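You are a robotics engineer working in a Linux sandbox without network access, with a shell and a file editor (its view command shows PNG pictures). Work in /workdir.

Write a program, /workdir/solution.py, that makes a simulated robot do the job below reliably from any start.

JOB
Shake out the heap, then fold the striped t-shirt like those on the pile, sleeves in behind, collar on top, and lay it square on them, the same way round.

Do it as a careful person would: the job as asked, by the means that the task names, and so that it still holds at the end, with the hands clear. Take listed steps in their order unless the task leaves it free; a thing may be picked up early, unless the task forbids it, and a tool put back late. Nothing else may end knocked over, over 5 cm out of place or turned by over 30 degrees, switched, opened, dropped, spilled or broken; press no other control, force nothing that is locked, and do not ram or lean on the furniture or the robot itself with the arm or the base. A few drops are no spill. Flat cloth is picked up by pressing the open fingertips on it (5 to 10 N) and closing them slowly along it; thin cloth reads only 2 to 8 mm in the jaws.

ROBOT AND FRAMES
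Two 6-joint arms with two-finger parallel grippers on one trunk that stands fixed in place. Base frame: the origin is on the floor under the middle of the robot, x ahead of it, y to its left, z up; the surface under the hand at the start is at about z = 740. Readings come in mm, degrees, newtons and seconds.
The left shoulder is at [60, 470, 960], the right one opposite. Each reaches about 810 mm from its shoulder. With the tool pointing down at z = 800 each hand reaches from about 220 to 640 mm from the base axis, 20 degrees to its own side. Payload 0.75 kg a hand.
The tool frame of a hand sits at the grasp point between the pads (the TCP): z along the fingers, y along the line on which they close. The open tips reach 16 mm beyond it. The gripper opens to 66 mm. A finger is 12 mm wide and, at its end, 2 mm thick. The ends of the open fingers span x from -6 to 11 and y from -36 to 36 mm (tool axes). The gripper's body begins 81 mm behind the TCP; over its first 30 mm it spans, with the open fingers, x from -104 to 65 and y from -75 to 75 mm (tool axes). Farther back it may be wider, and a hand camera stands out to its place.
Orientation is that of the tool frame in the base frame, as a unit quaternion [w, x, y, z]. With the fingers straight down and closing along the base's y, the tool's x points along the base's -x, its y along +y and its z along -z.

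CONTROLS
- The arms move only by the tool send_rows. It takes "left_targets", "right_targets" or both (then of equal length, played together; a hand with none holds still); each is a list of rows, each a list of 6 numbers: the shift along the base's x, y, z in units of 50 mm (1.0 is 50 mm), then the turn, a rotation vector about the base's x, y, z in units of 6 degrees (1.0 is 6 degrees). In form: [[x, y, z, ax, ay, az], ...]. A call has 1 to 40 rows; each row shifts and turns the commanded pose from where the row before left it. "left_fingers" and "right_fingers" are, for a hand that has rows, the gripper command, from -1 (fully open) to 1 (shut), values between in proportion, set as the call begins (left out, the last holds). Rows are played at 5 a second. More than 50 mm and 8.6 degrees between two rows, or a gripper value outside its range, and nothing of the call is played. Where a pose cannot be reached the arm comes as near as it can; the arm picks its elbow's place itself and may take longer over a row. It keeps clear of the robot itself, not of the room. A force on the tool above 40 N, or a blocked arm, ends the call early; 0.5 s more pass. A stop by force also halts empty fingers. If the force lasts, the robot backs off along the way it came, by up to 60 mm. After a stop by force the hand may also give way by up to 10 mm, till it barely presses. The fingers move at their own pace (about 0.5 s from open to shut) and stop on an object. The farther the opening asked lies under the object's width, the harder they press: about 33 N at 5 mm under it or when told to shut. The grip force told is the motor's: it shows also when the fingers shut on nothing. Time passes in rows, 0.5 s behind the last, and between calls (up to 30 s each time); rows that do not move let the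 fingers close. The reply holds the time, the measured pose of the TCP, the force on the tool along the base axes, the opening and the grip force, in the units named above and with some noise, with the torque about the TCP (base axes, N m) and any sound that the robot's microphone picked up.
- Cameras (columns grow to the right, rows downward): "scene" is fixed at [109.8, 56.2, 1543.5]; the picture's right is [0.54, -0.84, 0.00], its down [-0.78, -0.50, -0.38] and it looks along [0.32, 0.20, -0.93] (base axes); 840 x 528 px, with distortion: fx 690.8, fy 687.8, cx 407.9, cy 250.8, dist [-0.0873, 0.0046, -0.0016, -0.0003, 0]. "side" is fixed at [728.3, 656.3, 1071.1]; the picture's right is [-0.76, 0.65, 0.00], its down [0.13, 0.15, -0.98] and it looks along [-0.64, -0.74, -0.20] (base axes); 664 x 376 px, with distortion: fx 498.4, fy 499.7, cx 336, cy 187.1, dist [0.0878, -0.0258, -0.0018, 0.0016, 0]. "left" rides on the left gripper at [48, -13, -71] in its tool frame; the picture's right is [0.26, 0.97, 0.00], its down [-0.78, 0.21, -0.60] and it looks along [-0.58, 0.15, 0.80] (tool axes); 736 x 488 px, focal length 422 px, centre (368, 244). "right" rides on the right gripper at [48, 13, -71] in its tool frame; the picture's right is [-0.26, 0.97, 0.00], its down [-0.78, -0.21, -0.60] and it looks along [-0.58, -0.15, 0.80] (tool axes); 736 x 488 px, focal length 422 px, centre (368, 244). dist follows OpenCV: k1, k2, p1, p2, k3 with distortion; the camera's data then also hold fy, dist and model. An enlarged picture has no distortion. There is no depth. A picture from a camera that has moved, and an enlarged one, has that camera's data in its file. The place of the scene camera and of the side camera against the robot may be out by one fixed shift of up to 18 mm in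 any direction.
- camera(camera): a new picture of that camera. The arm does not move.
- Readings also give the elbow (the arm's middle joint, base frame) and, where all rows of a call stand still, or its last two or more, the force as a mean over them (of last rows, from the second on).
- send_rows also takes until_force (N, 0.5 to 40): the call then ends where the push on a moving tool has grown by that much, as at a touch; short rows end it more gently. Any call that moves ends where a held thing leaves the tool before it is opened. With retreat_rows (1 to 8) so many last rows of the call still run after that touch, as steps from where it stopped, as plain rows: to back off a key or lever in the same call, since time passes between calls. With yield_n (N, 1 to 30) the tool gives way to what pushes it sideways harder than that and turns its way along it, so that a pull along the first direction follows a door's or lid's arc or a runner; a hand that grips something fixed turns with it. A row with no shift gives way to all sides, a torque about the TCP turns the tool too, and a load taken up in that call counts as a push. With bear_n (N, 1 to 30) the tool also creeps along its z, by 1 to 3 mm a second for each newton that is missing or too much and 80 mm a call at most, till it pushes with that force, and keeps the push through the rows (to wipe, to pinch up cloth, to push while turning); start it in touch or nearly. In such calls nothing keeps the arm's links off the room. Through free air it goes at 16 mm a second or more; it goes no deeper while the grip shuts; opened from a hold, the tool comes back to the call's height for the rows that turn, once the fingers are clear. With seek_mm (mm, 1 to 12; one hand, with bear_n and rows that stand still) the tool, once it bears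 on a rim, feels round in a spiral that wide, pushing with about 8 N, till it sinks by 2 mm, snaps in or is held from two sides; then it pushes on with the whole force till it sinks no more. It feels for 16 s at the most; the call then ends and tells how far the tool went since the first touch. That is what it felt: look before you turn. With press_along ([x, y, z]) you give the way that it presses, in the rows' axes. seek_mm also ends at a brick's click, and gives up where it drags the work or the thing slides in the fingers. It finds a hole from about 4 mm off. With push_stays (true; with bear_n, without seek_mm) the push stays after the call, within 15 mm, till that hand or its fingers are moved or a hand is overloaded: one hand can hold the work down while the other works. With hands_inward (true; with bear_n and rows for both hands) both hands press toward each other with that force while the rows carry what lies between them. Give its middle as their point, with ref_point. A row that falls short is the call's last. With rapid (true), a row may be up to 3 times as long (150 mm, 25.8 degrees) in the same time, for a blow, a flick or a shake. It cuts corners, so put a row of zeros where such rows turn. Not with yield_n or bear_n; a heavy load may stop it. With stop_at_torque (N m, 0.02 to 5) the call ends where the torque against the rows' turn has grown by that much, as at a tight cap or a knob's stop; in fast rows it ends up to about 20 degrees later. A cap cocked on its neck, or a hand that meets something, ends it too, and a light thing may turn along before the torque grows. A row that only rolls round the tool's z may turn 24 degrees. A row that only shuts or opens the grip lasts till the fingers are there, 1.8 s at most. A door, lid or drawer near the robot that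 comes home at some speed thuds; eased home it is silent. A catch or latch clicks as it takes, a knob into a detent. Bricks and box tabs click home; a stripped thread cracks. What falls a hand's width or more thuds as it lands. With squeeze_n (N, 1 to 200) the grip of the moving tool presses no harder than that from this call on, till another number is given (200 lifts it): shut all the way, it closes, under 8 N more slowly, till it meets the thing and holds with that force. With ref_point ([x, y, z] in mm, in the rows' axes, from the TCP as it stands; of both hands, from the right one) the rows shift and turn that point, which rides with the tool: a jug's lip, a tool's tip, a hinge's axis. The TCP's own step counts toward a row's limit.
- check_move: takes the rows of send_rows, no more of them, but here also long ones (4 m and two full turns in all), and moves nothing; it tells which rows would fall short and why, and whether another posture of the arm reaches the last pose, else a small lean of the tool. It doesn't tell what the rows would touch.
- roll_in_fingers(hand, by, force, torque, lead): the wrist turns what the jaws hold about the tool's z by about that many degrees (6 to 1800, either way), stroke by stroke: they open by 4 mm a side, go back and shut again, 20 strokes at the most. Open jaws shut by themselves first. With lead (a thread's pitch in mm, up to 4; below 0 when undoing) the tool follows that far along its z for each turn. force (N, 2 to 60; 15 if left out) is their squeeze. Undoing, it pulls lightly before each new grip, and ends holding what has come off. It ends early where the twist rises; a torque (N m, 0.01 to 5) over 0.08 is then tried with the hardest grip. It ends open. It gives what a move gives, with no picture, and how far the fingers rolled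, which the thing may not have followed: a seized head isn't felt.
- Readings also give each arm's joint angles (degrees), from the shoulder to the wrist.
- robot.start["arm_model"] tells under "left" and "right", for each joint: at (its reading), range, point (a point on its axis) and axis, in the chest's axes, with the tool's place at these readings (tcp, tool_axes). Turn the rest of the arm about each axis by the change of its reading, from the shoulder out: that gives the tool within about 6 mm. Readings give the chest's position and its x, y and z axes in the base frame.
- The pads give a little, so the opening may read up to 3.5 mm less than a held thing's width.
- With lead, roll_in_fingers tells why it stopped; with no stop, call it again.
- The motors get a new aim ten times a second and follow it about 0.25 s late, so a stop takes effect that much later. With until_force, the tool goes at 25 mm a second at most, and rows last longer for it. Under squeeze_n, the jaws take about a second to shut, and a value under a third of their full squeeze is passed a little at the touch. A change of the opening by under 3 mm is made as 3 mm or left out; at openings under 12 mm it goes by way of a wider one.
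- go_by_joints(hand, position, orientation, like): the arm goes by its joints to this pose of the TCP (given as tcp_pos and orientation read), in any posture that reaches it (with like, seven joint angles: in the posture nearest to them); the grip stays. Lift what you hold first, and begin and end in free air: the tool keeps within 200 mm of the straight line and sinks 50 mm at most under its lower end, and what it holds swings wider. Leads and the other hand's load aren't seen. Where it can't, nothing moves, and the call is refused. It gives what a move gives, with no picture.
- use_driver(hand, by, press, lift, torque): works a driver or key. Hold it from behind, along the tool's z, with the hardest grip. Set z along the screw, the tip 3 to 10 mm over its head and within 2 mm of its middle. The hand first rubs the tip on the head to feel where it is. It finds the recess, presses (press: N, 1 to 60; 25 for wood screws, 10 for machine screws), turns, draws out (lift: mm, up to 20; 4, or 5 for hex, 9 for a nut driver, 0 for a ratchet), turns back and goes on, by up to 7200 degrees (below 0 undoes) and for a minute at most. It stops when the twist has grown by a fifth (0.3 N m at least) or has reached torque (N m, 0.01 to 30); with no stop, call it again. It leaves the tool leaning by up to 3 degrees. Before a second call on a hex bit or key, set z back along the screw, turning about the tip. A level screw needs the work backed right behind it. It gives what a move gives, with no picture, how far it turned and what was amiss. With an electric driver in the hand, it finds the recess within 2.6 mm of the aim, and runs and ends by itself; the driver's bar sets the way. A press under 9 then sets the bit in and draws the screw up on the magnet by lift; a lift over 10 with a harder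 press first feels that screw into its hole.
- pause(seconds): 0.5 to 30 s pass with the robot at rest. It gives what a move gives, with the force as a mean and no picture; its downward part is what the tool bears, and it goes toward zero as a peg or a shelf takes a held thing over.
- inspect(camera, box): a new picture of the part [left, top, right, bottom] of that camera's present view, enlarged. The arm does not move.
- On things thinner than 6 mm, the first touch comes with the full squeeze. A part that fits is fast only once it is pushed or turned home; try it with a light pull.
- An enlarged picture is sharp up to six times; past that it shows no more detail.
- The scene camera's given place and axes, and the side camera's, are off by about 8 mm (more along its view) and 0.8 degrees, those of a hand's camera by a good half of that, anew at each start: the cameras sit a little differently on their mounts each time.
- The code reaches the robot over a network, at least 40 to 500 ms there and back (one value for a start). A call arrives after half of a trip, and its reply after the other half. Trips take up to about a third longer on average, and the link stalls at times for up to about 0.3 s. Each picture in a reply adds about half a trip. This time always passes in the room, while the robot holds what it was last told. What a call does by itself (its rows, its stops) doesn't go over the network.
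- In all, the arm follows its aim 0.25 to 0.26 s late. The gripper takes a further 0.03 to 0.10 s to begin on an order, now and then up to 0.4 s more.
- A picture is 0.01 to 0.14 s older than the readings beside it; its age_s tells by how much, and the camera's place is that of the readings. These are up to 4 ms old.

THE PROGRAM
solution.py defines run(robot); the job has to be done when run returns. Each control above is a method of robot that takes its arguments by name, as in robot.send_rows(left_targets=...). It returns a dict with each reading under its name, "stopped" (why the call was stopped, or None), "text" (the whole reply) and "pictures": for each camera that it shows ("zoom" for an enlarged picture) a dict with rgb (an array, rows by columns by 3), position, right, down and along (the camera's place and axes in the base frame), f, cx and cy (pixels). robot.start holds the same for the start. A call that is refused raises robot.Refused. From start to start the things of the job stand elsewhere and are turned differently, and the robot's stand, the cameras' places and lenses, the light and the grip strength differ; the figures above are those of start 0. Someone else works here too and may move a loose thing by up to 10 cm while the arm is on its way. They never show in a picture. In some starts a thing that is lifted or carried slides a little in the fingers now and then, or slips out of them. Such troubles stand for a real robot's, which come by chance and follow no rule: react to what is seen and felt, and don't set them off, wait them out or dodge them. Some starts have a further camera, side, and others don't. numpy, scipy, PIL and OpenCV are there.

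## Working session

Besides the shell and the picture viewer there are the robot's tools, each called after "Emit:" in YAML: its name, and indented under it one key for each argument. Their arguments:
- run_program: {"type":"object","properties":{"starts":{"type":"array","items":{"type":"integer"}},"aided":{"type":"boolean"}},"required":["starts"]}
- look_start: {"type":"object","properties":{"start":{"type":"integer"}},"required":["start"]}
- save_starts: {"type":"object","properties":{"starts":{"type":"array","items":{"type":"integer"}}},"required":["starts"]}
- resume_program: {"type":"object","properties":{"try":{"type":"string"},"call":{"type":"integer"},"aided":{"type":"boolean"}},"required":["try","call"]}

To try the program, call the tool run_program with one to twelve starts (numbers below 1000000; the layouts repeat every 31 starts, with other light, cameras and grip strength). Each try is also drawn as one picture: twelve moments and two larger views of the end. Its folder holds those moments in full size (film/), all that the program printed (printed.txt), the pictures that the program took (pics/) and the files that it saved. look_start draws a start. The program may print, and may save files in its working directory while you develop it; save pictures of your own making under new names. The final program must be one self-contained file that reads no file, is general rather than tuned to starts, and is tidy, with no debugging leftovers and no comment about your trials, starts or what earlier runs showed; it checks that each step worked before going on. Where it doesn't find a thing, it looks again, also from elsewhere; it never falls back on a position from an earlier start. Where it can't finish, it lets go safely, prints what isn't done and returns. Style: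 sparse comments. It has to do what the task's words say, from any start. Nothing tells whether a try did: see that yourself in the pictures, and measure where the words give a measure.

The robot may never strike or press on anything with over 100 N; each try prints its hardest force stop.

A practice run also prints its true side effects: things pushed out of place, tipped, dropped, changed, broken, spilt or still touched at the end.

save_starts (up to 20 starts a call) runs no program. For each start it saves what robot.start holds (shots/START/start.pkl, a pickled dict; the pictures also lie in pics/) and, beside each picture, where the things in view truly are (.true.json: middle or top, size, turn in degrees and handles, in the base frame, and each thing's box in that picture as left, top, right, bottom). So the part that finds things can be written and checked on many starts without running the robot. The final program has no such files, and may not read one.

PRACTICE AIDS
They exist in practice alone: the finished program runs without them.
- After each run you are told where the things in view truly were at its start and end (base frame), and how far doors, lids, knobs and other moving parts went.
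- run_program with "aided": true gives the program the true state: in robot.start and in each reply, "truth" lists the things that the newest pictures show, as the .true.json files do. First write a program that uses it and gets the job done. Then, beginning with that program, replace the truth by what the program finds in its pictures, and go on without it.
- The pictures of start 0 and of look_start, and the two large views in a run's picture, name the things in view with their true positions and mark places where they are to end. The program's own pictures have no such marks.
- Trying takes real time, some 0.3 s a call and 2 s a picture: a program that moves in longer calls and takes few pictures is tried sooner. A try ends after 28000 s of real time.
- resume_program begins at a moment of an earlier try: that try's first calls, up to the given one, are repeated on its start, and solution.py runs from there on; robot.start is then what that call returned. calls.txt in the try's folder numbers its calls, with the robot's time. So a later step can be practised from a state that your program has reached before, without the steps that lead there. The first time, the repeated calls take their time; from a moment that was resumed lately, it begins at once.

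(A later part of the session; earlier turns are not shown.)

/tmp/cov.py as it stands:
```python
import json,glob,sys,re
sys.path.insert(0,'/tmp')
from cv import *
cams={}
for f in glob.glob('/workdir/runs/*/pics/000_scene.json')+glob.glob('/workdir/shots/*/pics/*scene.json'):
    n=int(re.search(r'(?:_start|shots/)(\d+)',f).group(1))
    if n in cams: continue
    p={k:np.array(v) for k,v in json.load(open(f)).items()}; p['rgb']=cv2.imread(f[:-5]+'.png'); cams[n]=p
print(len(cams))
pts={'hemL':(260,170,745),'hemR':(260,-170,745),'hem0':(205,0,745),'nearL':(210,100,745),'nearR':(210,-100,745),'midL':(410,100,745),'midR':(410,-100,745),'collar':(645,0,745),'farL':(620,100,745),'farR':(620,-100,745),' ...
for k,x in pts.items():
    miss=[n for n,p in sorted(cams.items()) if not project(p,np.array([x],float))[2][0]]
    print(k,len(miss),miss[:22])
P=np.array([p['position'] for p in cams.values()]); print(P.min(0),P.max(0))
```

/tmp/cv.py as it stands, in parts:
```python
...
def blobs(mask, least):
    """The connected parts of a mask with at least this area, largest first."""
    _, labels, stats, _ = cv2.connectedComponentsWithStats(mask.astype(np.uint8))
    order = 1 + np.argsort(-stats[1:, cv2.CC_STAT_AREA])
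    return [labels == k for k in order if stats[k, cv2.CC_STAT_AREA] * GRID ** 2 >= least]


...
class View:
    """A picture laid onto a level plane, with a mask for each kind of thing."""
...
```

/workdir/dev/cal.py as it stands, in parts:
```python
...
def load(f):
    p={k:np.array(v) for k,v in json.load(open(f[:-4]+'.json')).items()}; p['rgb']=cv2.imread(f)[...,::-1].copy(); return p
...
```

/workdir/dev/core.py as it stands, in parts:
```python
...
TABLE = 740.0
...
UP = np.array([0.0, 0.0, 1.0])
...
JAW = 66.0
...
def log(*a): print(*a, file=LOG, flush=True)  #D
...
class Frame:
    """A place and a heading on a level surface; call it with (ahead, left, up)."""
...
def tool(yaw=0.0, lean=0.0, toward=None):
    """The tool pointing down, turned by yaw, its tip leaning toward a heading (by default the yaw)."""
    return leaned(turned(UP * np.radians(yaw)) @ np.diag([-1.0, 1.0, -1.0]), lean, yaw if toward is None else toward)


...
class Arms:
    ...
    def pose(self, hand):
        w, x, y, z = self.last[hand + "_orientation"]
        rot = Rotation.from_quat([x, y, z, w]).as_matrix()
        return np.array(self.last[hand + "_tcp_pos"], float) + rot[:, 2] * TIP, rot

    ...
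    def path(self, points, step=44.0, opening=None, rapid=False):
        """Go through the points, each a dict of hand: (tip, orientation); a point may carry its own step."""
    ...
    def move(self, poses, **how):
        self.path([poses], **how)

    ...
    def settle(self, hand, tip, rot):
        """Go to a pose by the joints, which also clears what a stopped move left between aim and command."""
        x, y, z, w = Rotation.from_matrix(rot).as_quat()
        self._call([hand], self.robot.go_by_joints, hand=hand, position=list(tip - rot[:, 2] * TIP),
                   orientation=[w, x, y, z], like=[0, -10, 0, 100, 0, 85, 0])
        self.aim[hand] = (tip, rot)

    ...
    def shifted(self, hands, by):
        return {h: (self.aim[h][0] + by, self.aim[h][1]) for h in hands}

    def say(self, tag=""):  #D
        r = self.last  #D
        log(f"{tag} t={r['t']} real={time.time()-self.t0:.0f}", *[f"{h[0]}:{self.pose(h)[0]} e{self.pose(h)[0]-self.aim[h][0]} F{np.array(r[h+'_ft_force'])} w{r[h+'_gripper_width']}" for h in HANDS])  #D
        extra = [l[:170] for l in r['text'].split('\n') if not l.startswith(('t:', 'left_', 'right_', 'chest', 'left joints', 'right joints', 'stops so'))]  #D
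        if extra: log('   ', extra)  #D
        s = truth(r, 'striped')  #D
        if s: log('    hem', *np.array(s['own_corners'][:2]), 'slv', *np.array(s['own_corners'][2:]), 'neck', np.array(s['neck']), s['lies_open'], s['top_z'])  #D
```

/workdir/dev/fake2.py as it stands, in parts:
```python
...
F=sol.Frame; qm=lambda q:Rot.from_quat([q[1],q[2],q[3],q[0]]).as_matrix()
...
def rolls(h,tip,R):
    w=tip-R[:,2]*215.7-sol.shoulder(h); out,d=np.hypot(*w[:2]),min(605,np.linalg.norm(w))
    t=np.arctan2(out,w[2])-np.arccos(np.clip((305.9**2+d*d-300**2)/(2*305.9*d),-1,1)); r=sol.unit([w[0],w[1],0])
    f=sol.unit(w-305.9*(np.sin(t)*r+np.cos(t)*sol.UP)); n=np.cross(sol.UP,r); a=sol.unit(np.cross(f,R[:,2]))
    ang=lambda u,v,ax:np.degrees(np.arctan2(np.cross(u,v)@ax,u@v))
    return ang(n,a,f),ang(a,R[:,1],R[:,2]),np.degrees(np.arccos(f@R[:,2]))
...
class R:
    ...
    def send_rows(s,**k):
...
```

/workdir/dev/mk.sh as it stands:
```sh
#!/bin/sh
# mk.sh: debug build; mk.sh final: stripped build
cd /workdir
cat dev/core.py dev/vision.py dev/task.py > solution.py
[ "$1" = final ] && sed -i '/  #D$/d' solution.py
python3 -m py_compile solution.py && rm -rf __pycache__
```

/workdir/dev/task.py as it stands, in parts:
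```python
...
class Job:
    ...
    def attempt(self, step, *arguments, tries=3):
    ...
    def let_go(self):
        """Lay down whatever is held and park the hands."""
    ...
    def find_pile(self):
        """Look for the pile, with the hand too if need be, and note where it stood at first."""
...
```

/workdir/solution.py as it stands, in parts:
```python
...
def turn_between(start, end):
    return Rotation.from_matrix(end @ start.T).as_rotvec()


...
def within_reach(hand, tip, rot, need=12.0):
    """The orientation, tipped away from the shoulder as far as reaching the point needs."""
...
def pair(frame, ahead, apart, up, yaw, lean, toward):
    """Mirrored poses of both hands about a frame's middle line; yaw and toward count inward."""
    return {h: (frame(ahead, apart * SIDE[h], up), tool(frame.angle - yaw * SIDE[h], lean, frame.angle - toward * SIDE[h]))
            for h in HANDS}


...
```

```bash
cd /workdir; grep -A1 '^!!' runs/024_start34/log.txt | cut -c1-230 | head -9; echo; awk '/^first/{n++} n==2' runs/024_start138/log.txt | cut -c1-190 | head -18; for s in 18 34 124 125 128 131 136 138 139 150; do echo $s $(awk '/^first/{n++} n==2' runs/024_start$s/log.txt | grep -A1 -E '^(laid)' | head -2 | tail -1 | cut -c1-50) $(awk '/^first/{n++} n==2' runs/024_start$s/log.txt | grep -E '^(laid)' | head -1 | sed 's/ e\[[^]]*\] F\[[^]]*\]//g' | cut -d' ' -f4-); done
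```

```text
!! t=176.1 real=1295 l:[399. 256. 923.] e[113. -31.  90.] F[13. -2. -3.] w6.1 r:[400. 155. 915.] e[134. -21.  82.] F[13. 22.  2.] w7.0
    ['right hand out of reach, approached as far as the arm can: row 7 (row 7: joint 6 at its end (1 is at the shoulder); short by 22.0 mm and 1.0 degrees)']
--
!! t=199.2 real=1459 l:[279.  74. 750.] e[-0.  3. 17.] F[ 0. -2.  7.] w62.1 r:[261. -35. 763.] e[ 3.  0. 30.] F[2. 3. 4.] w61.8
    ["right hand out of reach, approached as far as the arm can: row 16 (row 16: the arm would meet the robot's body; short by 16.0 mm and 0.0 degrees)"]
--
!! t=221.8 real=1602 l:[264.  75. 749.] e[-0.  2. 16.] F[ 0. -2.  6.] w62.1 r:[252. -34. 765.] e[ 2.  0. 32.] F[4. 2. 4.] w61.8
    ["right hand out of reach, approached as far as the arm can: row 17 (row 17: the arm would meet the robot's body; short by 14.0 mm and 0.0 degrees)"]

first t=54.9 real=630 l:[ 332.  560. 1075.] e[ 2. -0. -5.] F[ 2.  1. -7.] w50.4 r:[ 332. -558. 1085.] e[2. 2. 5.] F[ 0.  0. -7.] w49.6
    hem [288. 201. 742.] [ 259. -108.  746.] slv [ 531. -197.  743.] [547. 189. 765.] neck [444.  18. 742.] 0.66 779.0
  corners {'left': array([292., 212., 740.]), 'right': array([263., -87., 740.])} 95092.0 (np.float64(-172.0), np.float64(498.0))
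  peek left [292. 212. 740.] [  6. -18.   0.] True
  peek right [263. -87. 740.] [10. -6.  0.] True
  shift [  8. -12.]
  grips {'left': (array([308., 172., 740.]), (-4.941973327100527, 0)), 'right': (array([287., -73., 740.]), (-4.941973327100527, 0))}
press t=62.6 real=643 l:[307. 174. 743.] e[-1.  2. 10.] F[-10.   9.  20.] w39.6 r:[285. -74. 744.] e[-2. -1. 11.] F[-2. -2.  4.] w39.6
    hem [290. 198. 742.] [ 259. -109.  743.] slv [ 531. -197.  743.] [547. 189. 765.] neck [444.  18. 742.] 0.65 779.0
shut t=63.9 real=658 l:[309. 172. 743.] e[ 1. -0. 10.] F[-5.  5. 17.] w3.2 r:[285. -74. 743.] e[-1. -1. 10.] F[-3. -8.  4.] w1.4
    hem [288. 179. 741.] [265. -89. 754.] slv [ 531. -197.  743.] [547. 189. 765.] neck [444.  18. 742.] 0.64 779.0
laid t=79.2 real=799 l:[234. 133. 766.] e[-0.  1.  4.] F[-4.  6.  2.] w3.2 r:[ 233. -134.  774.] e[-1. -2. 12.] F[ -5. -10.   2.] w1.2
    hem [215. 143. 764.] [ 208. -142.  761.] slv [ 525. -199.  742.] [510. 153. 744.] neck [624.   1. 742.] 0.9 783.0
  outline (634,-11 @-5.3) hem 218.0 last 608.0 [147. 155. 158. 190. 152.] [-141. -151. -158. -208. -168.]
second t=85.3 real=819 l:[ 329.  560. 1080.] e[-1. -0.  0.] F[-10.  -3.  -8.] w35.2 r:[ 330. -557. 1090.] e[ 0.  3. 10.] F[-9.  4. -9.] w35.2
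    hem [214. 161. 742.] [208. -98. 746.] slv [ 524. -200.  743.] [510. 153. 744.] neck [624.   1. 742.] 0.89 773.0
  grips {'left': (array([601.,  75., 740.]), (-35.312366351865876, 32)), 'right': (array([273., 103., 740.]), (24.687633648134124, 12))}
press t=92.2 real=833 l:[605.  74. 750.] e[ 4. -0. 17.] F[-6.  6. 13.] w34.2 r:[273. 102. 745.] e[-0. -1. 12.] F[-3. -6.  7.] w32.4
18 hem [223. 138. 766.] [ 219. -133. 775.] slv [ l:[235. 135. 765.] w4.1 r:[ 234. -133. 774.] w3.3
34 hem [219. 137. 763.] [ 212. -141. 766.] slv [ l:[235. 134. 774.] w3.8 r:[ 234. -136. 765.] w3.2
124 hem [218. 138. 762.] [ 222. -142. 759.] slv [ l:[237. 135. 766.] w4.2 r:[ 234. -131. 771.] w3.8
125 hem [222. 137. 766.] [ 223. -146. 775.] slv [ l:[235. 135. 769.] w3.9 r:[ 233. -133. 768.] w3.6
128 hem [219. 143. 765.] [ 218. -138. 768.] slv [ l:[232. 133. 766.] w3.3 r:[ 233. -136. 770.] w3.9
131 hem [209. 134. 765.] [ 227. -129. 747.] slv [ l:[233. 134. 772.] w2.4 r:[ 235. -133. 767.] w2.8
136 hem [222. 129. 769.] [ 220. -137. 765.] slv [ l:[237. 135. 769.] w3.6 r:[ 234. -134. 770.] w4.4
138 hem [215. 143. 764.] [ 208. -142. 761.] slv [ l:[234. 133. 766.] w3.2 r:[ 233. -134. 774.] w1.2
139 hem [226. 149. 762.] [ 216. -125. 779.] slv [ l:[233. 150. 763.] w3.4 r:[ 235. -120. 775.] w3.7
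150 hem [221. 155. 748.] [ 219. -148. 774.] slv [ l:[236. 132. 766.] w2.5 r:[ 234. -133. 774.] w3.2
```

```bash
cd /workdir; for s in 125 136 138 18 124; do echo "== $s"; awk '/^strip/{f=1} /^BUNDLE/{f=0} f' runs/024_start$s/log.txt | grep -A1 -E '^(  outline|shut|up|over|placed)' | grep -v '^--' | grep -v grips | sed 's/ F\[[^]]*\]//g; s/real=[0-9]* //' | cut -c1-150; done; SC=0.5 python3 dev/show2.py 024 18,34,124,125,128,131,136,139 second,strip 3
```

```text
== 125
  outline (636,-0 @-0.3) hem 218.0 last 608.0 [82. 88. 96. 93. 91.] [ -88.  -88.  -88. -111.  -91.]
shut t=161.9 l:[413.  60. 745.] e[ 3.  1. 12.] w7.3 r:[412. -50. 746.] e[ 2. -1. 13.] w7.0
    hem [241.   5. 742.] [243. -40. 741.] slv [ 516. -119.  741.] [507.  44. 741.] neck [607.  -5. 742.] 0.45 776.0
up t=165.0 l:[ 465.   52. 1044.] e[  5.  -0. -21.] w6.8 r:[ 462.  -45. 1040.] e[  2.  -1. -25.] w6.8
    hem [439.  -2. 886.] [429. -24. 879.] slv [442. -18. 882.] [452.  -2. 905.] neck [510.  33. 857.] 0.11 1070.0
over t=167.3 l:[ 443.  265. 1060.] e[ 6.  1. -6.] w6.8 r:[ 439.  165. 1063.] e[ 0. -3. -3.] w6.8
    hem [417. 199. 901.] [418. 173. 905.] slv [431. 186. 909.] [430. 205. 920.] neck [485. 236. 869.] 0.12 1086.0
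placed t=170.7 l:[233. 269. 838.] e[3. 1. 5.] w6.8 r:[237. 149. 825.] e[ 4. -5. -8.] w7.0
    hem [353. 195. 815.] [359. 162. 822.] slv [362. 182. 812.] [350. 213. 823.] neck [423. 228. 813.] 0.26 858.0
== 136
  outline (642,23 @1.7) hem 210.0 last 616.0 [95. 89. 86. 89. 91.] [-91. -88. -88. -83. -89.]
shut t=135.7 l:[416.  70. 743.] e[ 2. -0. 10.] w6.0 r:[416. -36. 744.] e[-2.  2. 11.] w6.8
    hem [219.  41. 742.] [236. -38. 742.] slv [525. -75. 741.] [490.  73. 745.] neck [601.  10. 742.] 0.44 773.0
up t=138.7 l:[ 469.   63. 1042.] e[  4.  -3. -23.] w6.0 r:[ 468.  -28. 1039.] e[  0.   3. -26.] w6.5
    hem [443.  34. 868.] [475. -10. 862.] slv [476.  24. 899.] [473.  29. 931.] neck [537.  37. 866.] 0.11 1078.0
over t=141.1 l:[ 483.  292. 1057.] e[ 4. -4. -9.] w6.0 r:[ 480.  201. 1055.] e[ -2.   1. -11.] w6.5
    hem [457. 264. 880.] [493. 228. 892.] slv [504. 255. 929.] [503. 266. 951.] neck [559. 248. 885.] 0.11 1089.0
placed t=145.5 l:[272. 300. 837.] e[-1.  1.  4.] w5.7 r:[275. 183. 829.] e[-1. -2. -4.] w6.5
    hem [407. 263. 833.] [419. 200. 826.] slv [388. 247. 824.] [376. 281. 841.] neck [452. 248. 813.] 0.24 860.0
== 138
  outline (637,-3 @-15.0) hem 240.0 last 606.0 [47. 69. 86. 79. 71.] [ -55.  -73.  -73.  -93. -101.]
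shut t=211.5 l:[437. 113. 743.] e[ 3. -1. 10.] w6.2 r:[407.   9. 745.] e[ 1. -1. 12.] w6.6
    hem [252. 117. 755.] [241.  82. 761.] slv [503. -49. 745.] [491.  73. 746.] neck [597.  -4. 742.] 0.41 783.0
up t=214.7 l:[ 485.   96. 1039.] e[  4.   1. -26.] w3.6 r:[ 455.    3. 1046.] e[ -1.   1. -19.] w6.0
    hem [466.  87. 840.] [422.  28. 857.] slv [475.  10. 930.] [483.  73. 937.] neck [513.   4. 864.] 0.14 1075.0
over t=217.0 l:[ 456.  275. 1057.] e[ 5.  1. -9.] w3.6 r:[ 457.  178. 1069.] e[ 1. -0.  3.] w6.2
    hem [447. 253. 856.] [432. 179. 878.] slv [487. 191. 952.] [460. 247. 956.] neck [509. 185. 883.] 0.14 1094.0
placed t=220.9 l:[246. 275. 833.] e[ 1.  2. -0.] w3.6 r:[253. 154. 823.] e[  3.  -5. -10.] w6.0
    hem [398. 249. 825.] [409. 165. 813.] slv [346. 179. 837.] [347. 250. 831.] neck [442. 204. 824.] 0.24 860.0
== 18
  outline (640,-8 @-1.4) hem 212.0 last 610.0 [81. 82. 88. 86. 90.] [-85. -83. -84. -88. -95.]
shut t=195.6 l:[416.  55. 742.] e[0. 2. 9.] w7.8 r:[410. -56. 743.] e[-3. -1. 10.] w5.2
    hem [239.  25. 742.] [236. -10. 750.] slv [514. -64. 741.] [501.  50. 750.] neck [605.  -7. 742.] 0.44 774.0
shut t=201.6 l:[416.  55. 741.] e[1. 2. 8.] w7.8 r:[411. -54. 743.] e[-2.  2. 15.] w3.7
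    hem [238.  25. 742.] [236. -14. 750.] slv [509. -64. 741.] [501.  50. 750.] neck [602. -10. 742.] 0.43 775.0
up t=204.7 l:[ 466.   46. 1038.] e[  1.   0. -27.] w7.4 r:[ 465.  -49. 1045.] e[  3.   2. -20.] w3.7
    hem [447.   8. 870.] [449. -18. 873.] slv [469.  -1. 915.] [471.  29. 930.] neck [533.   1. 858.] 0.12 1076.0
over t=206.8 l:[ 488.  249. 1054.] e[  3.  -3. -12.] w7.4 r:[ 483.  156. 1069.] e[-0. -0.  3.] w3.7
    hem [460. 198. 889.] [473. 178. 901.] slv [488. 192. 939.] [488. 223. 946.] neck [544. 172. 881.] 0.11 1101.0
placed t=210.4 l:[275. 266. 834.] e[-4.  2.  1.] w7.4 r:[278. 147. 826.] e[-0. -3. -7.] w3.7
    hem [416. 200. 823.] [386. 157. 820.] slv [387. 184. 828.] [378. 237. 828.] neck [469. 199. 813.] 0.25 861.0
== 124
  outline (644,13 @-0.7) hem 216.0 last 614.0 [89. 96. 97. 92. 87.] [-95. -94. -93. -94. -97.]
shut t=148.8 l:[421.  69. 745.] e[ 2. -3. 12.] w7.8 r:[416. -36. 745.] e[-1. -0. 12.] w6.2
    hem [248.  56. 741.] [227. -22. 742.] slv [537.   9. 741.] [491.  66. 745.] neck [613.  -1. 742.] 0.48 770.0
up t=151.8 l:[ 471.   63. 1039.] e[  2.  -2. -26.] w7.7 r:[ 468.  -28. 1041.] e[  0.   3. -24.] w6.1
    hem [463.  27. 874.] [456. -11. 851.] slv [461.  16. 888.] [459.  18. 935.] neck [514.  23. 854.] 0.12 1070.0
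over t=154.3 l:[ 461.  281. 1058.] e[ 8. -3. -8.] w7.7 r:[ 453.  188. 1072.] e[ 1. -0.  6.] w6.1
    hem [438. 235. 896.] [478. 214. 887.] slv [462. 238. 922.] [447. 241. 960.] neck [497. 217. 879.] 0.12 1092.0
placed t=158.1 l:[249. 296. 836.] e[1. 1. 3.] w7.7 r:[245. 179. 834.] e[-2. -2.  1.] w4.8
    hem [395. 240. 834.] [416. 202. 826.] slv [388. 230. 843.] [341. 254. 830.] neck [437. 231. 813.] 0.28 860.0
```

View /workdir/view/m.jpg

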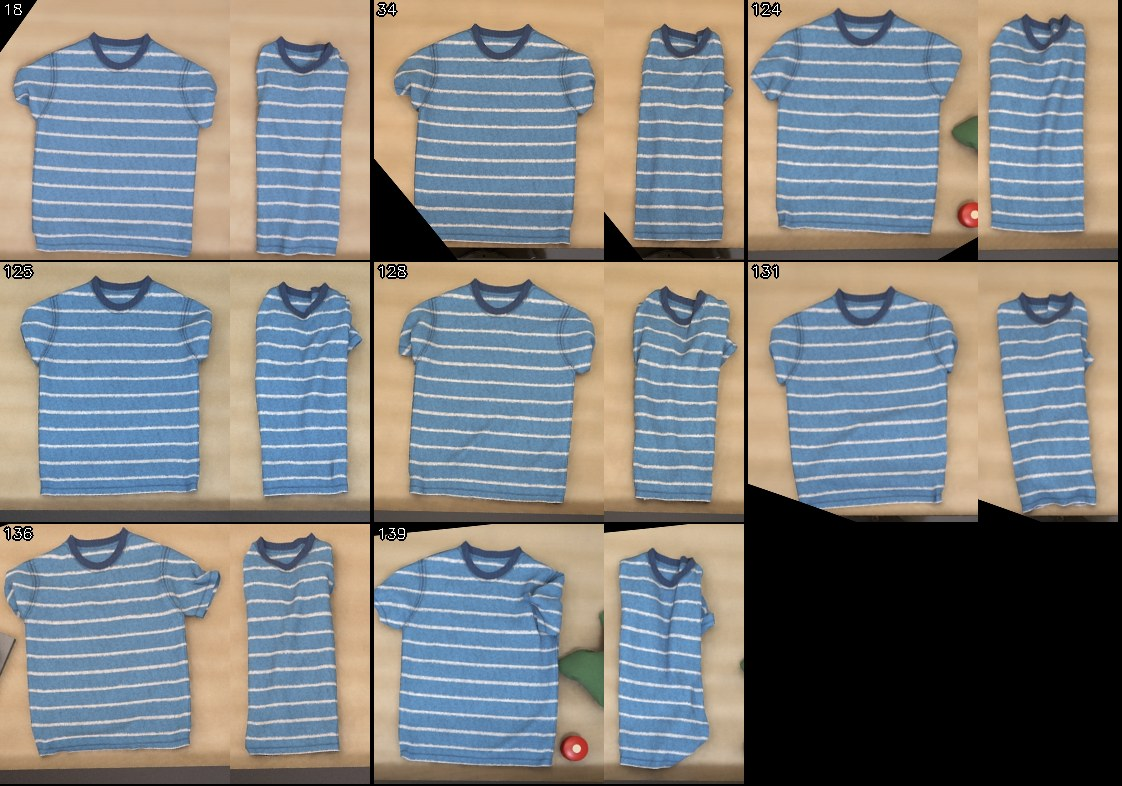

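```bash
cd /workdir
cat > dev/e13.py <<'E'


def slide(job, name, x, y0, y1, z=-3, lean=0, step=15, dither=0, **extra):
    a = job.arms; d = np.sign(y1 - y0); rot = tool(90 * d, lean)
    at = lambda y, up: {'left': (np.array([x, y, TABLE + up]), rot)}
    a.move({'left': (at(y0, 120)['left'][0], tool())}, opening=JAW)
    a.path([at(y0, 100), at(y0, 20), dict(at(y0, z), step=10)])
    z0 = a.pose('left')[0][2]; f0 = a.last['left_ft_force'][2]; out = []
    n = int(abs(y1 - y0) / 2 / step)
    for part in range(2):
        rows = [[0, d * step / 50, (dither * (1 if k % 2 == 0 else -1) if k < n // 2 * 2 else 0) / 50, 0, 0, 0] for k in range(n)]
        r = a.last = job.robot.send_rows(left_targets=rows, **extra)
        tip = a.pose('left')[0]; want = y0 + d * step * n * (part + 1)
        out.append('z%.0f lag%.0f F%.0f/%.0f' % (tip[2] - TABLE, (want - tip[1]) * d, r['left_ft_force'][1] * -d, r['left_ft_force'][2]))
        if r['stopped']: out.append('STOP ' + r['stopped'][:75]); break
    log('%-8s x%d %+d z0 %.0f f%.0f |' % (name, x, d, z0 - TABLE, f0), ' | '.join(out))
    if extra and x == 360 and d > 0: a.say('  text')
    a.aim['left'] = a.pose('left')
    a.move(a.shifted(['left'], UP * 70)); a.settle('left', np.array([x, y1, TABLE + 110]), rot)


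def run(robot):
    job = Job(robot)
    try:
        job.find_pile(); P = job.pile
        job.attempt(job.move_pile, Frame((P.origin[0], 700), P.angle / 2), (30, 25))
    except Trouble: pass
    log('pile', job.pile)
    if job.pile.origin[1] < 660: return
    for name, how in (('base0', {}), ('base8', dict(lean=8)), ('back4', dict(lean=-4)), ('z0l8', dict(z=0, lean=8)), ('bear8', dict(z=0, lean=8, bear_n=1)),
                      ('bear0', dict(z=0, bear_n=1)), ('dith8', dict(lean=8, dither=7)), ('until8', dict(lean=8, until_force=22))):
        for x, y0, y1 in ((360, 380, 500), (360, 500, 380), (295, 380, 500)):
            try: slide(job, name, x, y0, y1, **how)
            except Trouble as t: log(name, 'TROUBLE', t); job.let_go()
E
cat dev/core.py dev/vision.py dev/task.py dev/e13.py > solution.py; python3 -m py_compile solution.py
```

```text
(no output)
```

Emit:
run_program:
  starts: [139,150,124,138,135,120]
  aided: true

```text
start 139: the program ran to its end; ended at 305 s after 149 calls; force stops 15, the hardest at 51 N; side effects: tee board was pushed out of place; picture: runs/025_start139/film.png
truly, at the start (base frame, mm): striped t-shirt middle [468.0, 139.0, 772.0], its own corners (two of the hem, then the upper outer ends) [[390.0, 155.0, 741.0], [463.0, 144.0, 741.0], [491.0, 31.0, 741.0], [434.0, 228.0, 741.0]], the middle of its top edge [544.0, 96.0, 745.0], 21% lying open; yo-yo middle [240.0, -170.0, 755.0], turned 90.0 degrees; green shorts middle [423.0, -269.0, 768.0], its own corners (two of the hem, then the upper outer ends) [[377.0, -252.0, 741.0], [404.0, -361.0, 741.0], [454.0, -322.0, 743.0], [471.0, -285.0, 741.0]], the middle of its top edge [543.0, -280.0, 756.0], 25% lying open; folded red t-shirt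 middle [388.0, 566.0, 801.0], turned -107.0 degrees; whistle middle [213.0, -291.0, 749.0], turned -98.0 degrees; folded grey t-shirt middle [390.0, 557.0, 780.0], turned -106.0 degrees; folded yellow t-shirt middle [391.0, 565.0, 759.0], turned -108.0 degrees; t-shirt board middle [391.0, 564.0, 744.0], turned -107.0 degrees
truly, at the end (base frame, mm): striped t-shirt middle [468.0, 139.0, 772.0], its own corners (two of the hem, then the upper outer ends) [[390.0, 155.0, 741.0], [463.0, 144.0, 741.0], [491.0, 31.0, 741.0], [434.0, 228.0, 741.0]], the middle of its top edge [544.0, 96.0, 745.0], 21% lying open; folded grey t-shirt middle [393.0, 690.0, 780.0], turned -93.0 degrees; folded red t-shirt middle [389.0, 702.0, 801.0], turned -93.0 degrees; folded yellow t-shirt middle [392.0, 697.0, 759.0], turned -95.0 degrees; t-shirt board middle [393.0, 696.0, 744.0], turned -95.0 degrees

start 150: the program ran to its end; ended at 298 s after 138 calls; force stops 14, the hardest at 40 N; side effects: tee board was pushed out of place; picture: runs/025_start150/film.png
truly, at the start (base frame, mm): striped t-shirt middle [454.0, 227.0, 772.0], its own corners (two of the hem, then the upper outer ends) [[377.0, 206.0, 741.0], [447.0, 229.0, 741.0], [522.0, 140.0, 741.0], [385.0, 291.0, 741.0]], the middle of its top edge [541.0, 221.0, 745.0], 20% lying open; folded red t-shirt middle [361.0, 568.0, 801.0], turned -74.0 degrees; folded grey t-shirt middle [367.0, 566.0, 780.0], turned -74.0 degrees; yo-yo middle [240.0, -170.0, 755.0], turned 90.0 degrees; folded yellow t-shirt middle [363.0, 568.0, 759.0], turned -75.0 degrees; t-shirt board middle [364.0, 568.0, 744.0], turned -74.0 degrees; green shorts middle [423.0, -269.0, 768.0], its own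 corners (two of the hem, then the upper outer ends) [[377.0, -252.0, 741.0], [404.0, -361.0, 741.0], [454.0, -322.0, 743.0], [471.0, -285.0, 741.0]], the middle of its top edge [543.0, -280.0, 756.0], 25% lying open; whistle middle [213.0, -291.0, 749.0], turned -98.0 degrees
truly, at the end (base frame, mm): striped t-shirt middle [454.0, 227.0, 772.0], its own corners (two of the hem, then the upper outer ends) [[377.0, 206.0, 741.0], [447.0, 229.0, 741.0], [522.0, 140.0, 741.0], [385.0, 291.0, 741.0]], the middle of its top edge [541.0, 221.0, 745.0], 20% lying open; folded grey t-shirt middle [361.0, 706.0, 780.0], turned -81.0 degrees; folded red t-shirt middle [354.0, 709.0, 801.0], turned -81.0 degrees; folded yellow t-shirt middle [358.0, 704.0, 759.0], turned -82.0 degrees; t-shirt board middle [359.0, 702.0, 744.0], turned -82.0 degrees

start 124: the program ran to its end; ended at 332 s after 145 calls; force stops 16, the hardest at 53 N; side effects: tee board was pushed out of place; picture: runs/025_start124/film.png
truly, at the start (base frame, mm): striped t-shirt middle [434.0, 156.0, 772.0], its own corners (two of the hem, then the upper outer ends) [[356.0, 174.0, 741.0], [428.0, 161.0, 741.0], [453.0, 47.0, 741.0], [403.0, 246.0, 741.0]], the middle of its top edge [507.0, 110.0, 745.0], 21% lying open; folded red t-shirt middle [388.0, 506.0, 801.0], turned -84.0 degrees; folded grey t-shirt middle [395.0, 507.0, 780.0], turned -83.0 degrees; folded yellow t-shirt middle [391.0, 507.0, 759.0], turned -85.0 degrees; t-shirt board middle [392.0, 506.0, 744.0], turned -84.0 degrees; yo-yo middle [240.0, -220.0, 755.0], turned 90.0 degrees; green shorts middle [423.0, -319.0, 768.0], its own corners (two of the hem, then the upper outer ends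) [[377.0, -302.0, 741.0], [404.0, -411.0, 741.0], [454.0, -372.0, 743.0], [471.0, -335.0, 741.0]], the middle of its top edge [543.0, -330.0, 756.0], 25% lying open
truly, at the end (base frame, mm): striped t-shirt middle [434.0, 156.0, 772.0], its own corners (two of the hem, then the upper outer ends) [[356.0, 174.0, 741.0], [428.0, 161.0, 741.0], [453.0, 47.0, 741.0], [403.0, 246.0, 741.0]], the middle of its top edge [507.0, 110.0, 745.0], 21% lying open; folded red t-shirt middle [388.0, 696.0, 801.0], turned -93.0 degrees; folded grey t-shirt middle [395.0, 695.0, 780.0], turned -90.0 degrees; folded yellow t-shirt middle [393.0, 700.0, 759.0], turned -92.0 degrees; t-shirt board middle [395.0, 700.0, 744.0], turned -91.0 degrees; green shorts middle [423.0, -319.0, 768.0], its own corners (two of the hem, then the upper outer ends) [[377.0, -302.0, 741.0], [404.0, -411.0, 741.0], [454.0, -372.0, 743.0], [471.0, -335.0, 741.0]], the middle of its top edge [543.0, -330.0, 756.0], 25% lying open

start 138: the program ran to its end; ended at 326 s after 138 calls; force stops 14, the hardest at 44 N; side effects: tee board was pushed out of place; picture: runs/025_start138/film.png
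truly, at the start (base frame, mm): striped t-shirt middle [441.0, 166.0, 772.0], its own corners (two of the hem, then the upper outer ends) [[369.0, 132.0, 741.0], [434.0, 167.0, 741.0], [524.0, 92.0, 741.0], [362.0, 217.0, 741.0]], the middle of its top edge [528.0, 176.0, 745.0], 20% lying open; folded red t-shirt middle [328.0, 558.0, 801.0], turned -97.0 degrees; yo-yo middle [240.0, -220.0, 755.0], turned 90.0 degrees; folded grey t-shirt middle [331.0, 548.0, 780.0], turned -97.0 degrees; folded yellow t-shirt middle [331.0, 558.0, 759.0], turned -98.0 degrees; t-shirt board middle [331.0, 557.0, 744.0], turned -97.0 degrees; green shorts middle [423.0, -319.0, 768.0], its own corners (two of the hem, then the upper outer ends) [[377.0, -302.0, 741.0], [404.0, -411.0, 741.0], [454.0, -372.0, 743.0], [471.0, -335.0, 741.0]], the middle of its top edge [543.0, -330.0, 756.0], 25% lying open; whistle middle [213.0, -341.0, 749.0], turned -98.0 degrees
truly, at the end (base frame, mm): striped t-shirt middle [441.0, 166.0, 772.0], its own corners (two of the hem, then the upper outer ends) [[369.0, 132.0, 741.0], [434.0, 167.0, 741.0], [524.0, 92.0, 741.0], [362.0, 217.0, 741.0]], the middle of its top edge [528.0, 176.0, 745.0], 20% lying open; folded grey t-shirt middle [342.0, 695.0, 780.0], turned -96.0 degrees; folded red t-shirt middle [339.0, 709.0, 801.0], turned -96.0 degrees; folded yellow t-shirt middle [341.0, 704.0, 759.0], turned -97.0 degrees; t-shirt board middle [342.0, 703.0, 744.0], turned -96.0 degrees; green shorts middle [423.0, -319.0, 768.0], its own corners (two of the hem, then the upper outer ends) [[377.0, -302.0, 741.0], [404.0, -411.0, 741.0], [454.0, -372.0, 743.0], [471.0, -335.0, 741.0]], the middle of its top edge [543.0, -330.0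, 756.0], 25% lying open; whistle middle [213.0, -341.0, 749.0], turned -98.0 degrees

start 135: the program ran to its end; ended at 363 s after 164 calls; force stops 18, the hardest at 44 N; side effects: tee board was pushed out of place; picture: runs/025_start135/film.png
truly, at the start (base frame, mm): striped t-shirt middle [429.0, 144.0, 772.0], its own corners (two of the hem, then the upper outer ends) [[355.0, 171.0, 741.0], [425.0, 150.0, 741.0], [435.0, 33.0, 741.0], [410.0, 236.0, 741.0]], the middle of its top edge [497.0, 89.0, 745.0], 21% lying open; yo-yo middle [240.0, -170.0, 755.0], turned 90.0 degrees; green shorts middle [423.0, -269.0, 768.0], its own corners (two of the hem, then the upper outer ends) [[378.0, -252.0, 741.0], [404.0, -361.0, 741.0], [454.0, -322.0, 743.0], [471.0, -285.0, 741.0]], the middle of its top edge [543.0, -279.0, 756.0], 25% lying open; folded red t-shirt middle [324.0, 598.0, 801.0], turned -94.0 degrees; folded grey t-shirt middle [328.0, 591.0, 780.0], turned -94.0 degrees; folded yellow t-shirt middle [327.0, 598.0, 759.0], turned -95.0 degrees; whistle middle [213.0, -291.0, 749.0], turned -98.0 degrees; t-shirt board middle [328.0, 597.0, 744.0], turned -95.0 degrees
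truly, at the end (base frame, mm): striped t-shirt middle [429.0, 144.0, 772.0], its own corners (two of the hem, then the upper outer ends) [[355.0, 171.0, 741.0], [425.0, 150.0, 741.0], [435.0, 33.0, 741.0], [410.0, 236.0, 741.0]], the middle of its top edge [497.0, 89.0, 745.0], 21% lying open; folded red t-shirt middle [322.0, 665.0, 801.0], turned -90.0 degrees; folded grey t-shirt middle [328.0, 655.0, 780.0], turned -91.0 degrees; folded yellow t-shirt middle [327.0, 660.0, 759.0], turned -93.0 degrees; t-shirt board middle [328.0, 658.0, 744.0], turned -92.0 degrees; green shorts middle [423.0, -269.0, 768.0], its own corners (two of the hem, then the upper outer ends) [[378.0, -252.0, 741.0], [404.0, -361.0, 741.0], [454.0, -322.0, 743.0], [471.0, -285.0, 741.0]], the middle of its top edge [543.0, -279.0, 756.0], 25% lying open
move_pile: a move was cut short (stopped in row 11 (left hand): the force on the tool passed its limit at 40 N (the readings are from after the stop); the commanded pose is now the measured one)
move_pile: a move was cut short (stopped in row 3 (left hand): the force on the tool passed its limit at 40 N (the readings are from after the stop); the commanded pose is now the measured one)
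move_pile: a move was cut short (stopped in row 4 (left hand): the force on the tool passed its limit at 40 N (the readings are from after the stop); the commanded pose is now the measured one)

start 120: the program ran to its end; ended at 353 s after 172 calls; force stops 14, the hardest at 47 N; side effects: tee board was pushed out of place; picture: runs/025_start120/film.png
truly, at the start (base frame, mm): striped t-shirt middle [453.0, 12.0, 772.0], its own corners (two of the hem, then the upper outer ends) [[374.0, 21.0, 741.0], [447.0, 16.0, 741.0], [484.0, -94.0, 741.0], [412.0, 97.0, 741.0]], the middle of its top edge [531.0, -25.0, 745.0], 20% lying open; yo-yo middle [240.0, -320.0, 755.0], turned 90.0 degrees; green shorts middle [423.0, -419.0, 768.0], its own corners (two of the hem, then the upper outer ends) [[377.0, -402.0, 741.0], [404.0, -511.0, 741.0], [454.0, -472.0, 743.0], [471.0, -435.0, 741.0]], the middle of its top edge [543.0, -430.0, 756.0], 25% lying open; whistle middle [213.0, -441.0, 749.0], turned -98.0 degrees
truly, at the end (base frame, mm): striped t-shirt middle [453.0, 12.0, 772.0], its own corners (two of the hem, then the upper outer ends) [[374.0, 21.0, 741.0], [447.0, 16.0, 741.0], [484.0, -94.0, 741.0], [412.0, 97.0, 741.0]], the middle of its top edge [531.0, -25.0, 745.0], 20% lying open; folded red t-shirt middle [406.0, 710.0, 801.0], turned -71.0 degrees; folded grey t-shirt middle [411.0, 708.0, 780.0], turned -68.0 degrees; folded yellow t-shirt middle [408.0, 714.0, 759.0], turned -70.0 degrees; t-shirt board middle [408.0, 713.0, 744.0], turned -69.0 degrees; green shorts middle [423.0, -419.0, 768.0], its own corners (two of the hem, then the upper outer ends) [[377.0, -402.0, 741.0], [404.0, -511.0,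 741.0], [454.0, -472.0, 743.0], [471.0, -435.0, 741.0]], the middle of its top edge [543.0, -430.0, 756.0], 25% lying open; whistle middle [213.0, -441.0, 749.0], turned -98.0 degrees; yo-yo middle [240.0, -320.0, 755.0], turned 90.0 degrees
```

```bash
cd /workdir; python3 - <<'E'
import re
R={}
for s in (139,150,124,138,135,120):
    for l in open(f'runs/025_start{s}/log.txt'):
        m=re.match(r'(\w+)\s+x(\d+) ([+-])1 z0 (-?\d+) f(-?\d+) \| (.*)',l)
        if m:
            z=re.findall(r'z(-?\d+) lag(-?\d+) F(-?\d+)/(-?\d+)',m[6])[-1]
            R.setdefault((m[1],m[2]+m[3]),[]).append(('X' if 'STOP' in l else 'ok')+f' {m[4]}>{z[0]} F{z[2]}/{z[3]}')
for k,v in R.items(): print('%-7s%s'%k,' '.join('%-16s'%x for x in v))
E
grep -A1 '  text' runs/025_start124/log.txt | cut -c1-420 | grep -v text; grep -E '^(bear|until)' runs/025_start124/log.txt | cut -c1-200; grep -E 'push|!!' runs/025_start135/log.txt | cut -c1-120 | head
```

```text
base0  360+ ok 0>1 F10/1     ok 1>1 F1/5      ok 5>1 F0/-4     ok 1>1 F1/5      X 1>1 F-4/5      ok 1>-0 F0/-0   
base0  360- X 0>0 F-5/3      X 1>1 F0/5       X 1>1 F-2/5      X 0>0 F-4/1      X 1>1 F-2/3      X -0>-0 F-4/2   
base0  295+ X -0>0 F-4/1     X 1>0 F-7/3      X 1>1 F-0/3      X 0>0 F-7/6      X 1>1 F-4/3      X -1>-0 F-6/2   
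base8  360+ X 1>2 F-9/3      X 2>1 F1/16      X 2>3 F-2/9      X 1>1 F-2/3      X 1>2 F-8/5      X 1>1 F-3/3     
base8  360- X 1>2 F-1/5      X 1>1 F-1/1      X 3>3 F-2/1      X 2>2 F-4/0      X 1>2 F-4/2      X 1>1 F-1/0     
base8  295+ X 1>2 F-4/1      X 1>2 F-2/3      X 2>2 F20/27     X 1>1 F-3/4      X 1>1 F-6/3      X 1>1 F-4/10    
back4  360+ X -0>-0 F-6/8    X 0>0 F-3/3      X 1>1 F-2/1      X 1>1 F-8/4      X 1>1 F-5/8      X -0>-0 F-8/5   
back4  360- X 0>1 F-3/3      X 1>1 F-3/3      X 1>1 F-1/3      X 0>0 F-3/4      X 1>1 F-2/4      X -0>-0 F-4/3   
back4  295+ X -0>-0 F-8/2    X 1>0 F-2/3      X 1>1 F-2/4      X 1>1 F-3/4      X -0>-0 F-10/3  
z0l8   360+ X 1>2 F-4/3      X 2>2 F-6/1      X 2>2 F-3/0      X 1>1 F-5/-3     X 2>2 F-5/5      ok 1>1 F16/13   
z0l8   360- X 1>2 F-4/-1     X 1>2 F-2/1      X 2>3 F-3/2      X 2>2 F-1/1      X 2>2 F-1/1      X 3>1 F-1/1     
z0l8   295+ X 2>2 F-2/1      X 2>2 F-2/-1     X 2>3 F-8/4      X 1>1 F-9/4      X 2>2 F-6/-4     X 1>1 F-4/2     
bear8  360+ ok 2>1 F2/-6     ok 2>3 F2/-2     ok 2>3 F2/-6     ok 1>3 F1/-6     ok 2>3 F1/-6     ok 1>2 F0/-7    
bear8  360- ok 1>2 F2/1      ok 1>3 F3/1      ok 2>3 F1/0      ok 1>4 F1/1      ok 2>4 F1/2      ok 1>2 F2/1     
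bear8  295+ ok 1>2 F1/-8     ok 2>4 F0/-7     ok 2>3 F1/-7     ok 1>2 F3/-8     ok 2>3 F0/-7     ok 1>2 F3/-9    
bear0  360+ ok 0>-0 F1/-1    ok 1>1 F1/1      ok 1>1 F1/-1     ok 1>1 F1/-2     ok 1>2 F1/2      ok 2>0 F2/-1    
bear0  360- ok 0>-0 F6/4     ok 1>1 F10/9     ok 1>1 F6/4      ok 1>1 F7/5      ok 2>2 F5/4      ok 1>0 F4/5     
bear0  295+ ok 0>0 F1/-0     ok 1>1 F2/4      ok 1>1 F1/-0     X 1>1 F-10/4     ok 1>2 F0/1      X 1>-0 F-10/2   
dith8  360+ X 1>2 F-1/2      X 2>2 F-5/3      X 2>3 F-2/3      ok 1>0 F21/21    ok 2>1 F23/24    X 1>1 F1/7      
dith8  360- X 1>1 F-0/5      X 1>2 F-2/1      X 2>3 F-2/1      X 2>2 F-1/-1     X 2>3 F-2/0      X 1>1 F-1/1     
dith8  295+ X 2>2 F-4/1      X 2>1 F-3/-2     X 2>3 F-6/2      X 1>1 F0/4       X 1>1 F-2/3      X 1>1 F-5/1     
until8 360+ X 2>2 F-3/4      X 2>2 F-4/-0     X 2>2 F-2/2      X 1>1 F-3/2      X 1>2 F-3/4      X 0>1 F-2/4     
until8 360- X 1>2 F-2/1      X 1>1 F-1/4      X 2>3 F0/7       X 2>2 F-2/-1     X 2>2 F-3/2      X 1>1 F-2/1     
until8 295+ X 1>2 F-2/2      X 2>2 F-0/6      X 2>3 F-4/3      X 1>2 F-4/1      X 1>2 F-0/7      X 1>1 F2/2      
    hem [356. 174. 741.] [428. 161. 741.] slv [453.  47. 741.] [403. 246. 741.] neck [507. 110. 745.] 0.21 851.0
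--
    hem [356. 174. 741.] [428. 161. 741.] slv [453.  47. 741.] [403. 246. 741.] neck [507. 110. 745.] 0.21 851.0
--
    ["stopped in row 2 (left hand): the force on the tool changed by as much as was asked; the commanded pose now lies on the row's line, as far along as the tool got"]
bear8    x360 +1 z0 2 f22 | z3 lag3 F7/-3 | z3 lag2 F2/-6
bear8    x360 -1 z0 2 f18 | z2 lag4 F2/-6 | z3 lag5 F1/0
bear8    x295 +1 z0 2 f9 | z3 lag1 F4/-8 | z3 lag2 F1/-7
bear0    x360 +1 z0 1 f18 | z1 lag5 F10/2 | z1 lag1 F1/-1
bear0    x360 -1 z0 1 f10 | z1 lag1 F1/-1 | z1 lag6 F6/4
bear0    x295 +1 z0 1 f9 | z1 lag6 F15/8 | z1 lag1 F1/-0
until8   x360 +1 z0 2 f26 | z2 lag59 F-2/2 | STOP stopped in row 2 (left hand): the force on the tool changed by as much as w
until8   x360 -1 z0 2 f30 | z3 lag60 F0/7 | STOP stopped in row 2 (left hand): the force on the tool passed its limit at 48 
until8   x295 +1 z0 2 f31 | z3 lag58 F-4/3 | STOP stopped in row 2 (left hand): the force on the tool passed its limit at 48 
  push (334,588 @-8.0) travel 111 turn 4 drift -12 offset 20 -> (334,700 @-4.0)
!! t=13.0 real=17 l:[346. 545. 741.] e[ -1. -49.   4.] F[5. 7. 4.] w65.6 r:[ 328. -557. 1090.] e[-2.  3. 10.] F[-5.  2. 
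  push (335,661 @-5.4) travel 38 turn 1 drift -4 offset 20 -> (334,700 @-4.0)
!! t=31.1 real=39 l:[344. 519. 741.] e[ -3. -75.   4.] F[ -9. -13.  19.] w65.3 r:[ 329. -560. 1079.] e[-1. -0. -1.] F[ 2
  push (335,661 @-5.4) travel 38 turn 1 drift -4 offset 20 -> (334,700 @-4.0)
!! t=49.1 real=60 l:[344. 519. 742.] e[ -3. -75.   5.] F[5. 2. 6.] w65.3 r:[ 329. -560. 1078.] e[-1.  0. -2.] F[-3.  1. 
```

```bash
cd /workdir
python3 - <<'E'
import pickle,glob,re,numpy as np
st=pickle.load(open('shots/0/start.pkl','rb')); print([j['range'] for j in st['arm_model']['right']['joints']] if 'joints' in st['arm_model']['right'] else st['arm_model']['right'])
A=[]
for f in sorted(glob.glob('runs/02[2-4]_*/log.txt')+glob.glob('runs/01[89]_*/log.txt')):
    L=open(f).read().split('\n')
    for i,l in enumerate(L):
        if l.startswith('second') and 'outline' in L[i-1]:
            m=re.match(r'\s*outline \((\d+),(-?\d+) @(\S+)\) hem (\S+) last \S+ \[(.*)\] \[(.*)\]',L[i-1])
            if not m: continue
            w=np.array(m[5].split(),float)-np.array(m[6].split(),float)
            laid=[x for x in L[:i] if x.startswith('laid')][-1]; g=[float(x) for x in re.findall(r' w([\d.]+)',laid)]
            A.append((f[5:-8],float(m[3]),int(m[1])-float(m[4]),*w[:3],min(g)))
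a=np.array([x[1:] for x in A]); print(len(a)); np.set_printoptions(suppress=True,precision=1)
print(np.nanpercentile(a,[0,5,25,50,75,95,100],axis=0))
for x in A:
    if abs(x[1])>3 or x[2]<412 or x[3]<285 or x[6]<2.3: print(x[0],np.array(x[1:]))
E
cat > /tmp/t.py <<'E'
import sys; sys.argv=['x','99999']
src=open('/workdir/dev/fake2.py').read().split('for n in (map')[0]; exec(src)
for x,y,a in [(365,214,-10.7),(350,215,0),(330,240,0),(320,240,-4),(370,240,0),(330,240,10),(330,200,10)]:
    P=F((x,y),a,811); out=[]
    for h in sol.HANDS:
        r=[]
        for ah,up,w,yaw,ln in ((115,255,48,-110,45),(115,205,48,-110,45),(7,88,48,-110,45),(-53,45,54,-95,36),(-91,22,57,-85,30)):
            tip,rot=sol.pair(P,ah,w,up,yaw,ln,80)[h]; r2=sol.within_reach(h,tip,rot); r.append('%4d/%2d'%(rolls(h,tip,r2)[1],np.degrees(np.linalg.norm(sol.turn_between(rot,r2)))))
        out.append(h[0]+' '+' '.join(r))
    print(x,y,a,*out)
E
cp solution.py /tmp/e13sol.py; dev/mk.sh; python3 /tmp/t.py
```

```text
{'at': [64.0, 40.76, 0.0, 32.03, 0.03, 107.99, 63.86], 'range': [[-175.0, 175.0], [-104.0, 70.0], [0.0, 0.0], [2.0, 178.0], [-175.0, 175.0], [-105.0, 126.0], [-175.0, 175.0]], 'point': [[60.0, -470.0, -48.1], [60.0, -470.0, 0.0], [60.0, -470.0, 0.0], [165.7, -253.4, 188.3], [249.4, -81.7, 247.5], [291.3, 4.1, 277.1], [290.6, 2.9, 172.3]], 'axis': [[0.0, 0.0, 1.0], [-0.8988, 0.4384, 0.0], [0.0, 0.0, 0.0], [-0.8988, 0.4384, 0.0], [0.4188, 0.8585, 0.2958], [-0.8988, 0.4383, 0.0005], [-0.0065, -0.0121, -0.9999]], 'slides': [False, False, False, False, False, False, False], 'tcp': [290.1, 1.7, 77.4], 'tool_axes': [[-1.0, -0.0017, 0.0057], [-0.0017, 0.9999, -0.0121], [-0.0057, -0.0121, -0.9999]]}
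56
[[ -6.  410.  234.  306.  300.    1.2]
 [ -4.6 419.  287.8 310.  313.5   2.4]
 [ -1.4 423.  303.5 314.  316.    2.9]
 [ -0.5 424.  311.  319.  318.    3.3]
 [  1.2 428.2 316.  320.  320.2   3.6]
 [  3.  432.  323.5 324.5 328.    3.8]
 [  4.6 434.  330.  328.  328.    4.2]]
018_start104 [ -3.3 420.  234.  319.  315.    3.7]
018_start120 [  3.5 423.  306.  313.  319.    2.9]
018_start94 [ -4.  423.  301.  311.  315.    3.5]
018_start97 [ -4.3 410.  287.  309.  315.    3.2]
019_start22 [ -3.3 422.  306.  319.  317.    3.3]
019_start5 [ -3.7 424.  296.  313.  320.    3. ]
019_start6 [  2.6 423.  306.  314.  312.    2.2]
019_start8 [ -4.3 423.  312.  319.  321.    3.3]
022_start20 [ -4.6 421.  297.  311.  319.    2.9]
022_start28 [  4.6 423.  315.  319.  317.    3.6]
022_start8 [ -4.8 423.  311.  319.  318.    3.8]
022_start9 [  1.6 420.  274.  310.  316.    3.8]
023_start28 [  3.9 423.  311.  319.  322.    2.9]
023_start8 [ -6.  423.  302.  314.  316.    3.9]
024_start128 [ -3.3 430.  317.  319.  318.    3.3]
024_start138 [ -5.3 416.  288.  306.  316.    1.2]
365 214 -10.7 l -104/ 0  -98/ 0  -73/ 0  -58/ 0  -51/ 0 r  170/16  169/11  178/ 0  174/ 0  169/ 0
350 215 0 l -108/ 0 -101/ 0  -75/ 0  -64/ 0  -62/ 0 r  154/24  153/18  157/ 0  154/ 0  152/ 0
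330 240 0 l -105/ 0  -97/ 0  -72/ 0  -61/ 0  -58/ 0 r  156/28  155/22  164/ 0  160/ 0  156/ 0
320 240 -4 l -103/ 0  -96/ 0  -70/ 0  -58/ 0  -54/ 0 r  165/21  164/16  173/ 0  169/ 0  164/ 0
370 240 0 l -106/ 0  -99/ 0  -74/ 0  -61/ 0  -56/ 0 r  141/39  145/32  161/ 1  156/ 0  152/ 0
330 240 10 l -110/ 0 -102/ 0  -76/ 0  -69/ 0  -73/ 0 r  129/42  135/35  149/ 0  141/ 0  138/ 0
330 200 10 l -116/ 0 -108/ 0  -80/ 0  -75/ 0  -83/ 0 r  143/26  141/21  139/ 0  135/ 0  133/ 0
```

```bash
cd /workdir; cat >> /tmp/cov.py <<'E'
HEAPS = np.array([[434, 156], [457, -31], [472, 54], [446, -142], [432, 158], [445, -12], [483, -6], [498, -81], [454, 79], [412, 65], [376, 78], [429, 143], [440, -25], [441, 90], [441, 166], [468, 139], [444, 115], [416, -12], [482, 136], [460, 116], [371, 9], [421, -4], [437, 51], [480, 105], [503, -156], [442, -118], [454, 227], [453, 12], [456, -15], [475, -154], [431, 184]])
out=[]
for n,p in sorted(cams.items()):
    p['rgb']=p['rgb'][...,::-1].copy(); v=View(p,750); b=blobs(v.shirt,3000)[0]
    d=cv2.distanceTransform(v.inside.astype('u1'),cv2.DIST_L2,3)[b].min()*2; out.append((int(d),n))
print('heap margin to picture edge',sorted(out)[:12])
E
python3 /tmp/cov.py | tail -1
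```

```text
heap margin to picture edge [(1, 2), (1, 3), (1, 8), (1, 16), (1, 17), (1, 28), (1, 37), (1, 38), (1, 87), (1, 120), (4, 116), (9, 58)]
```

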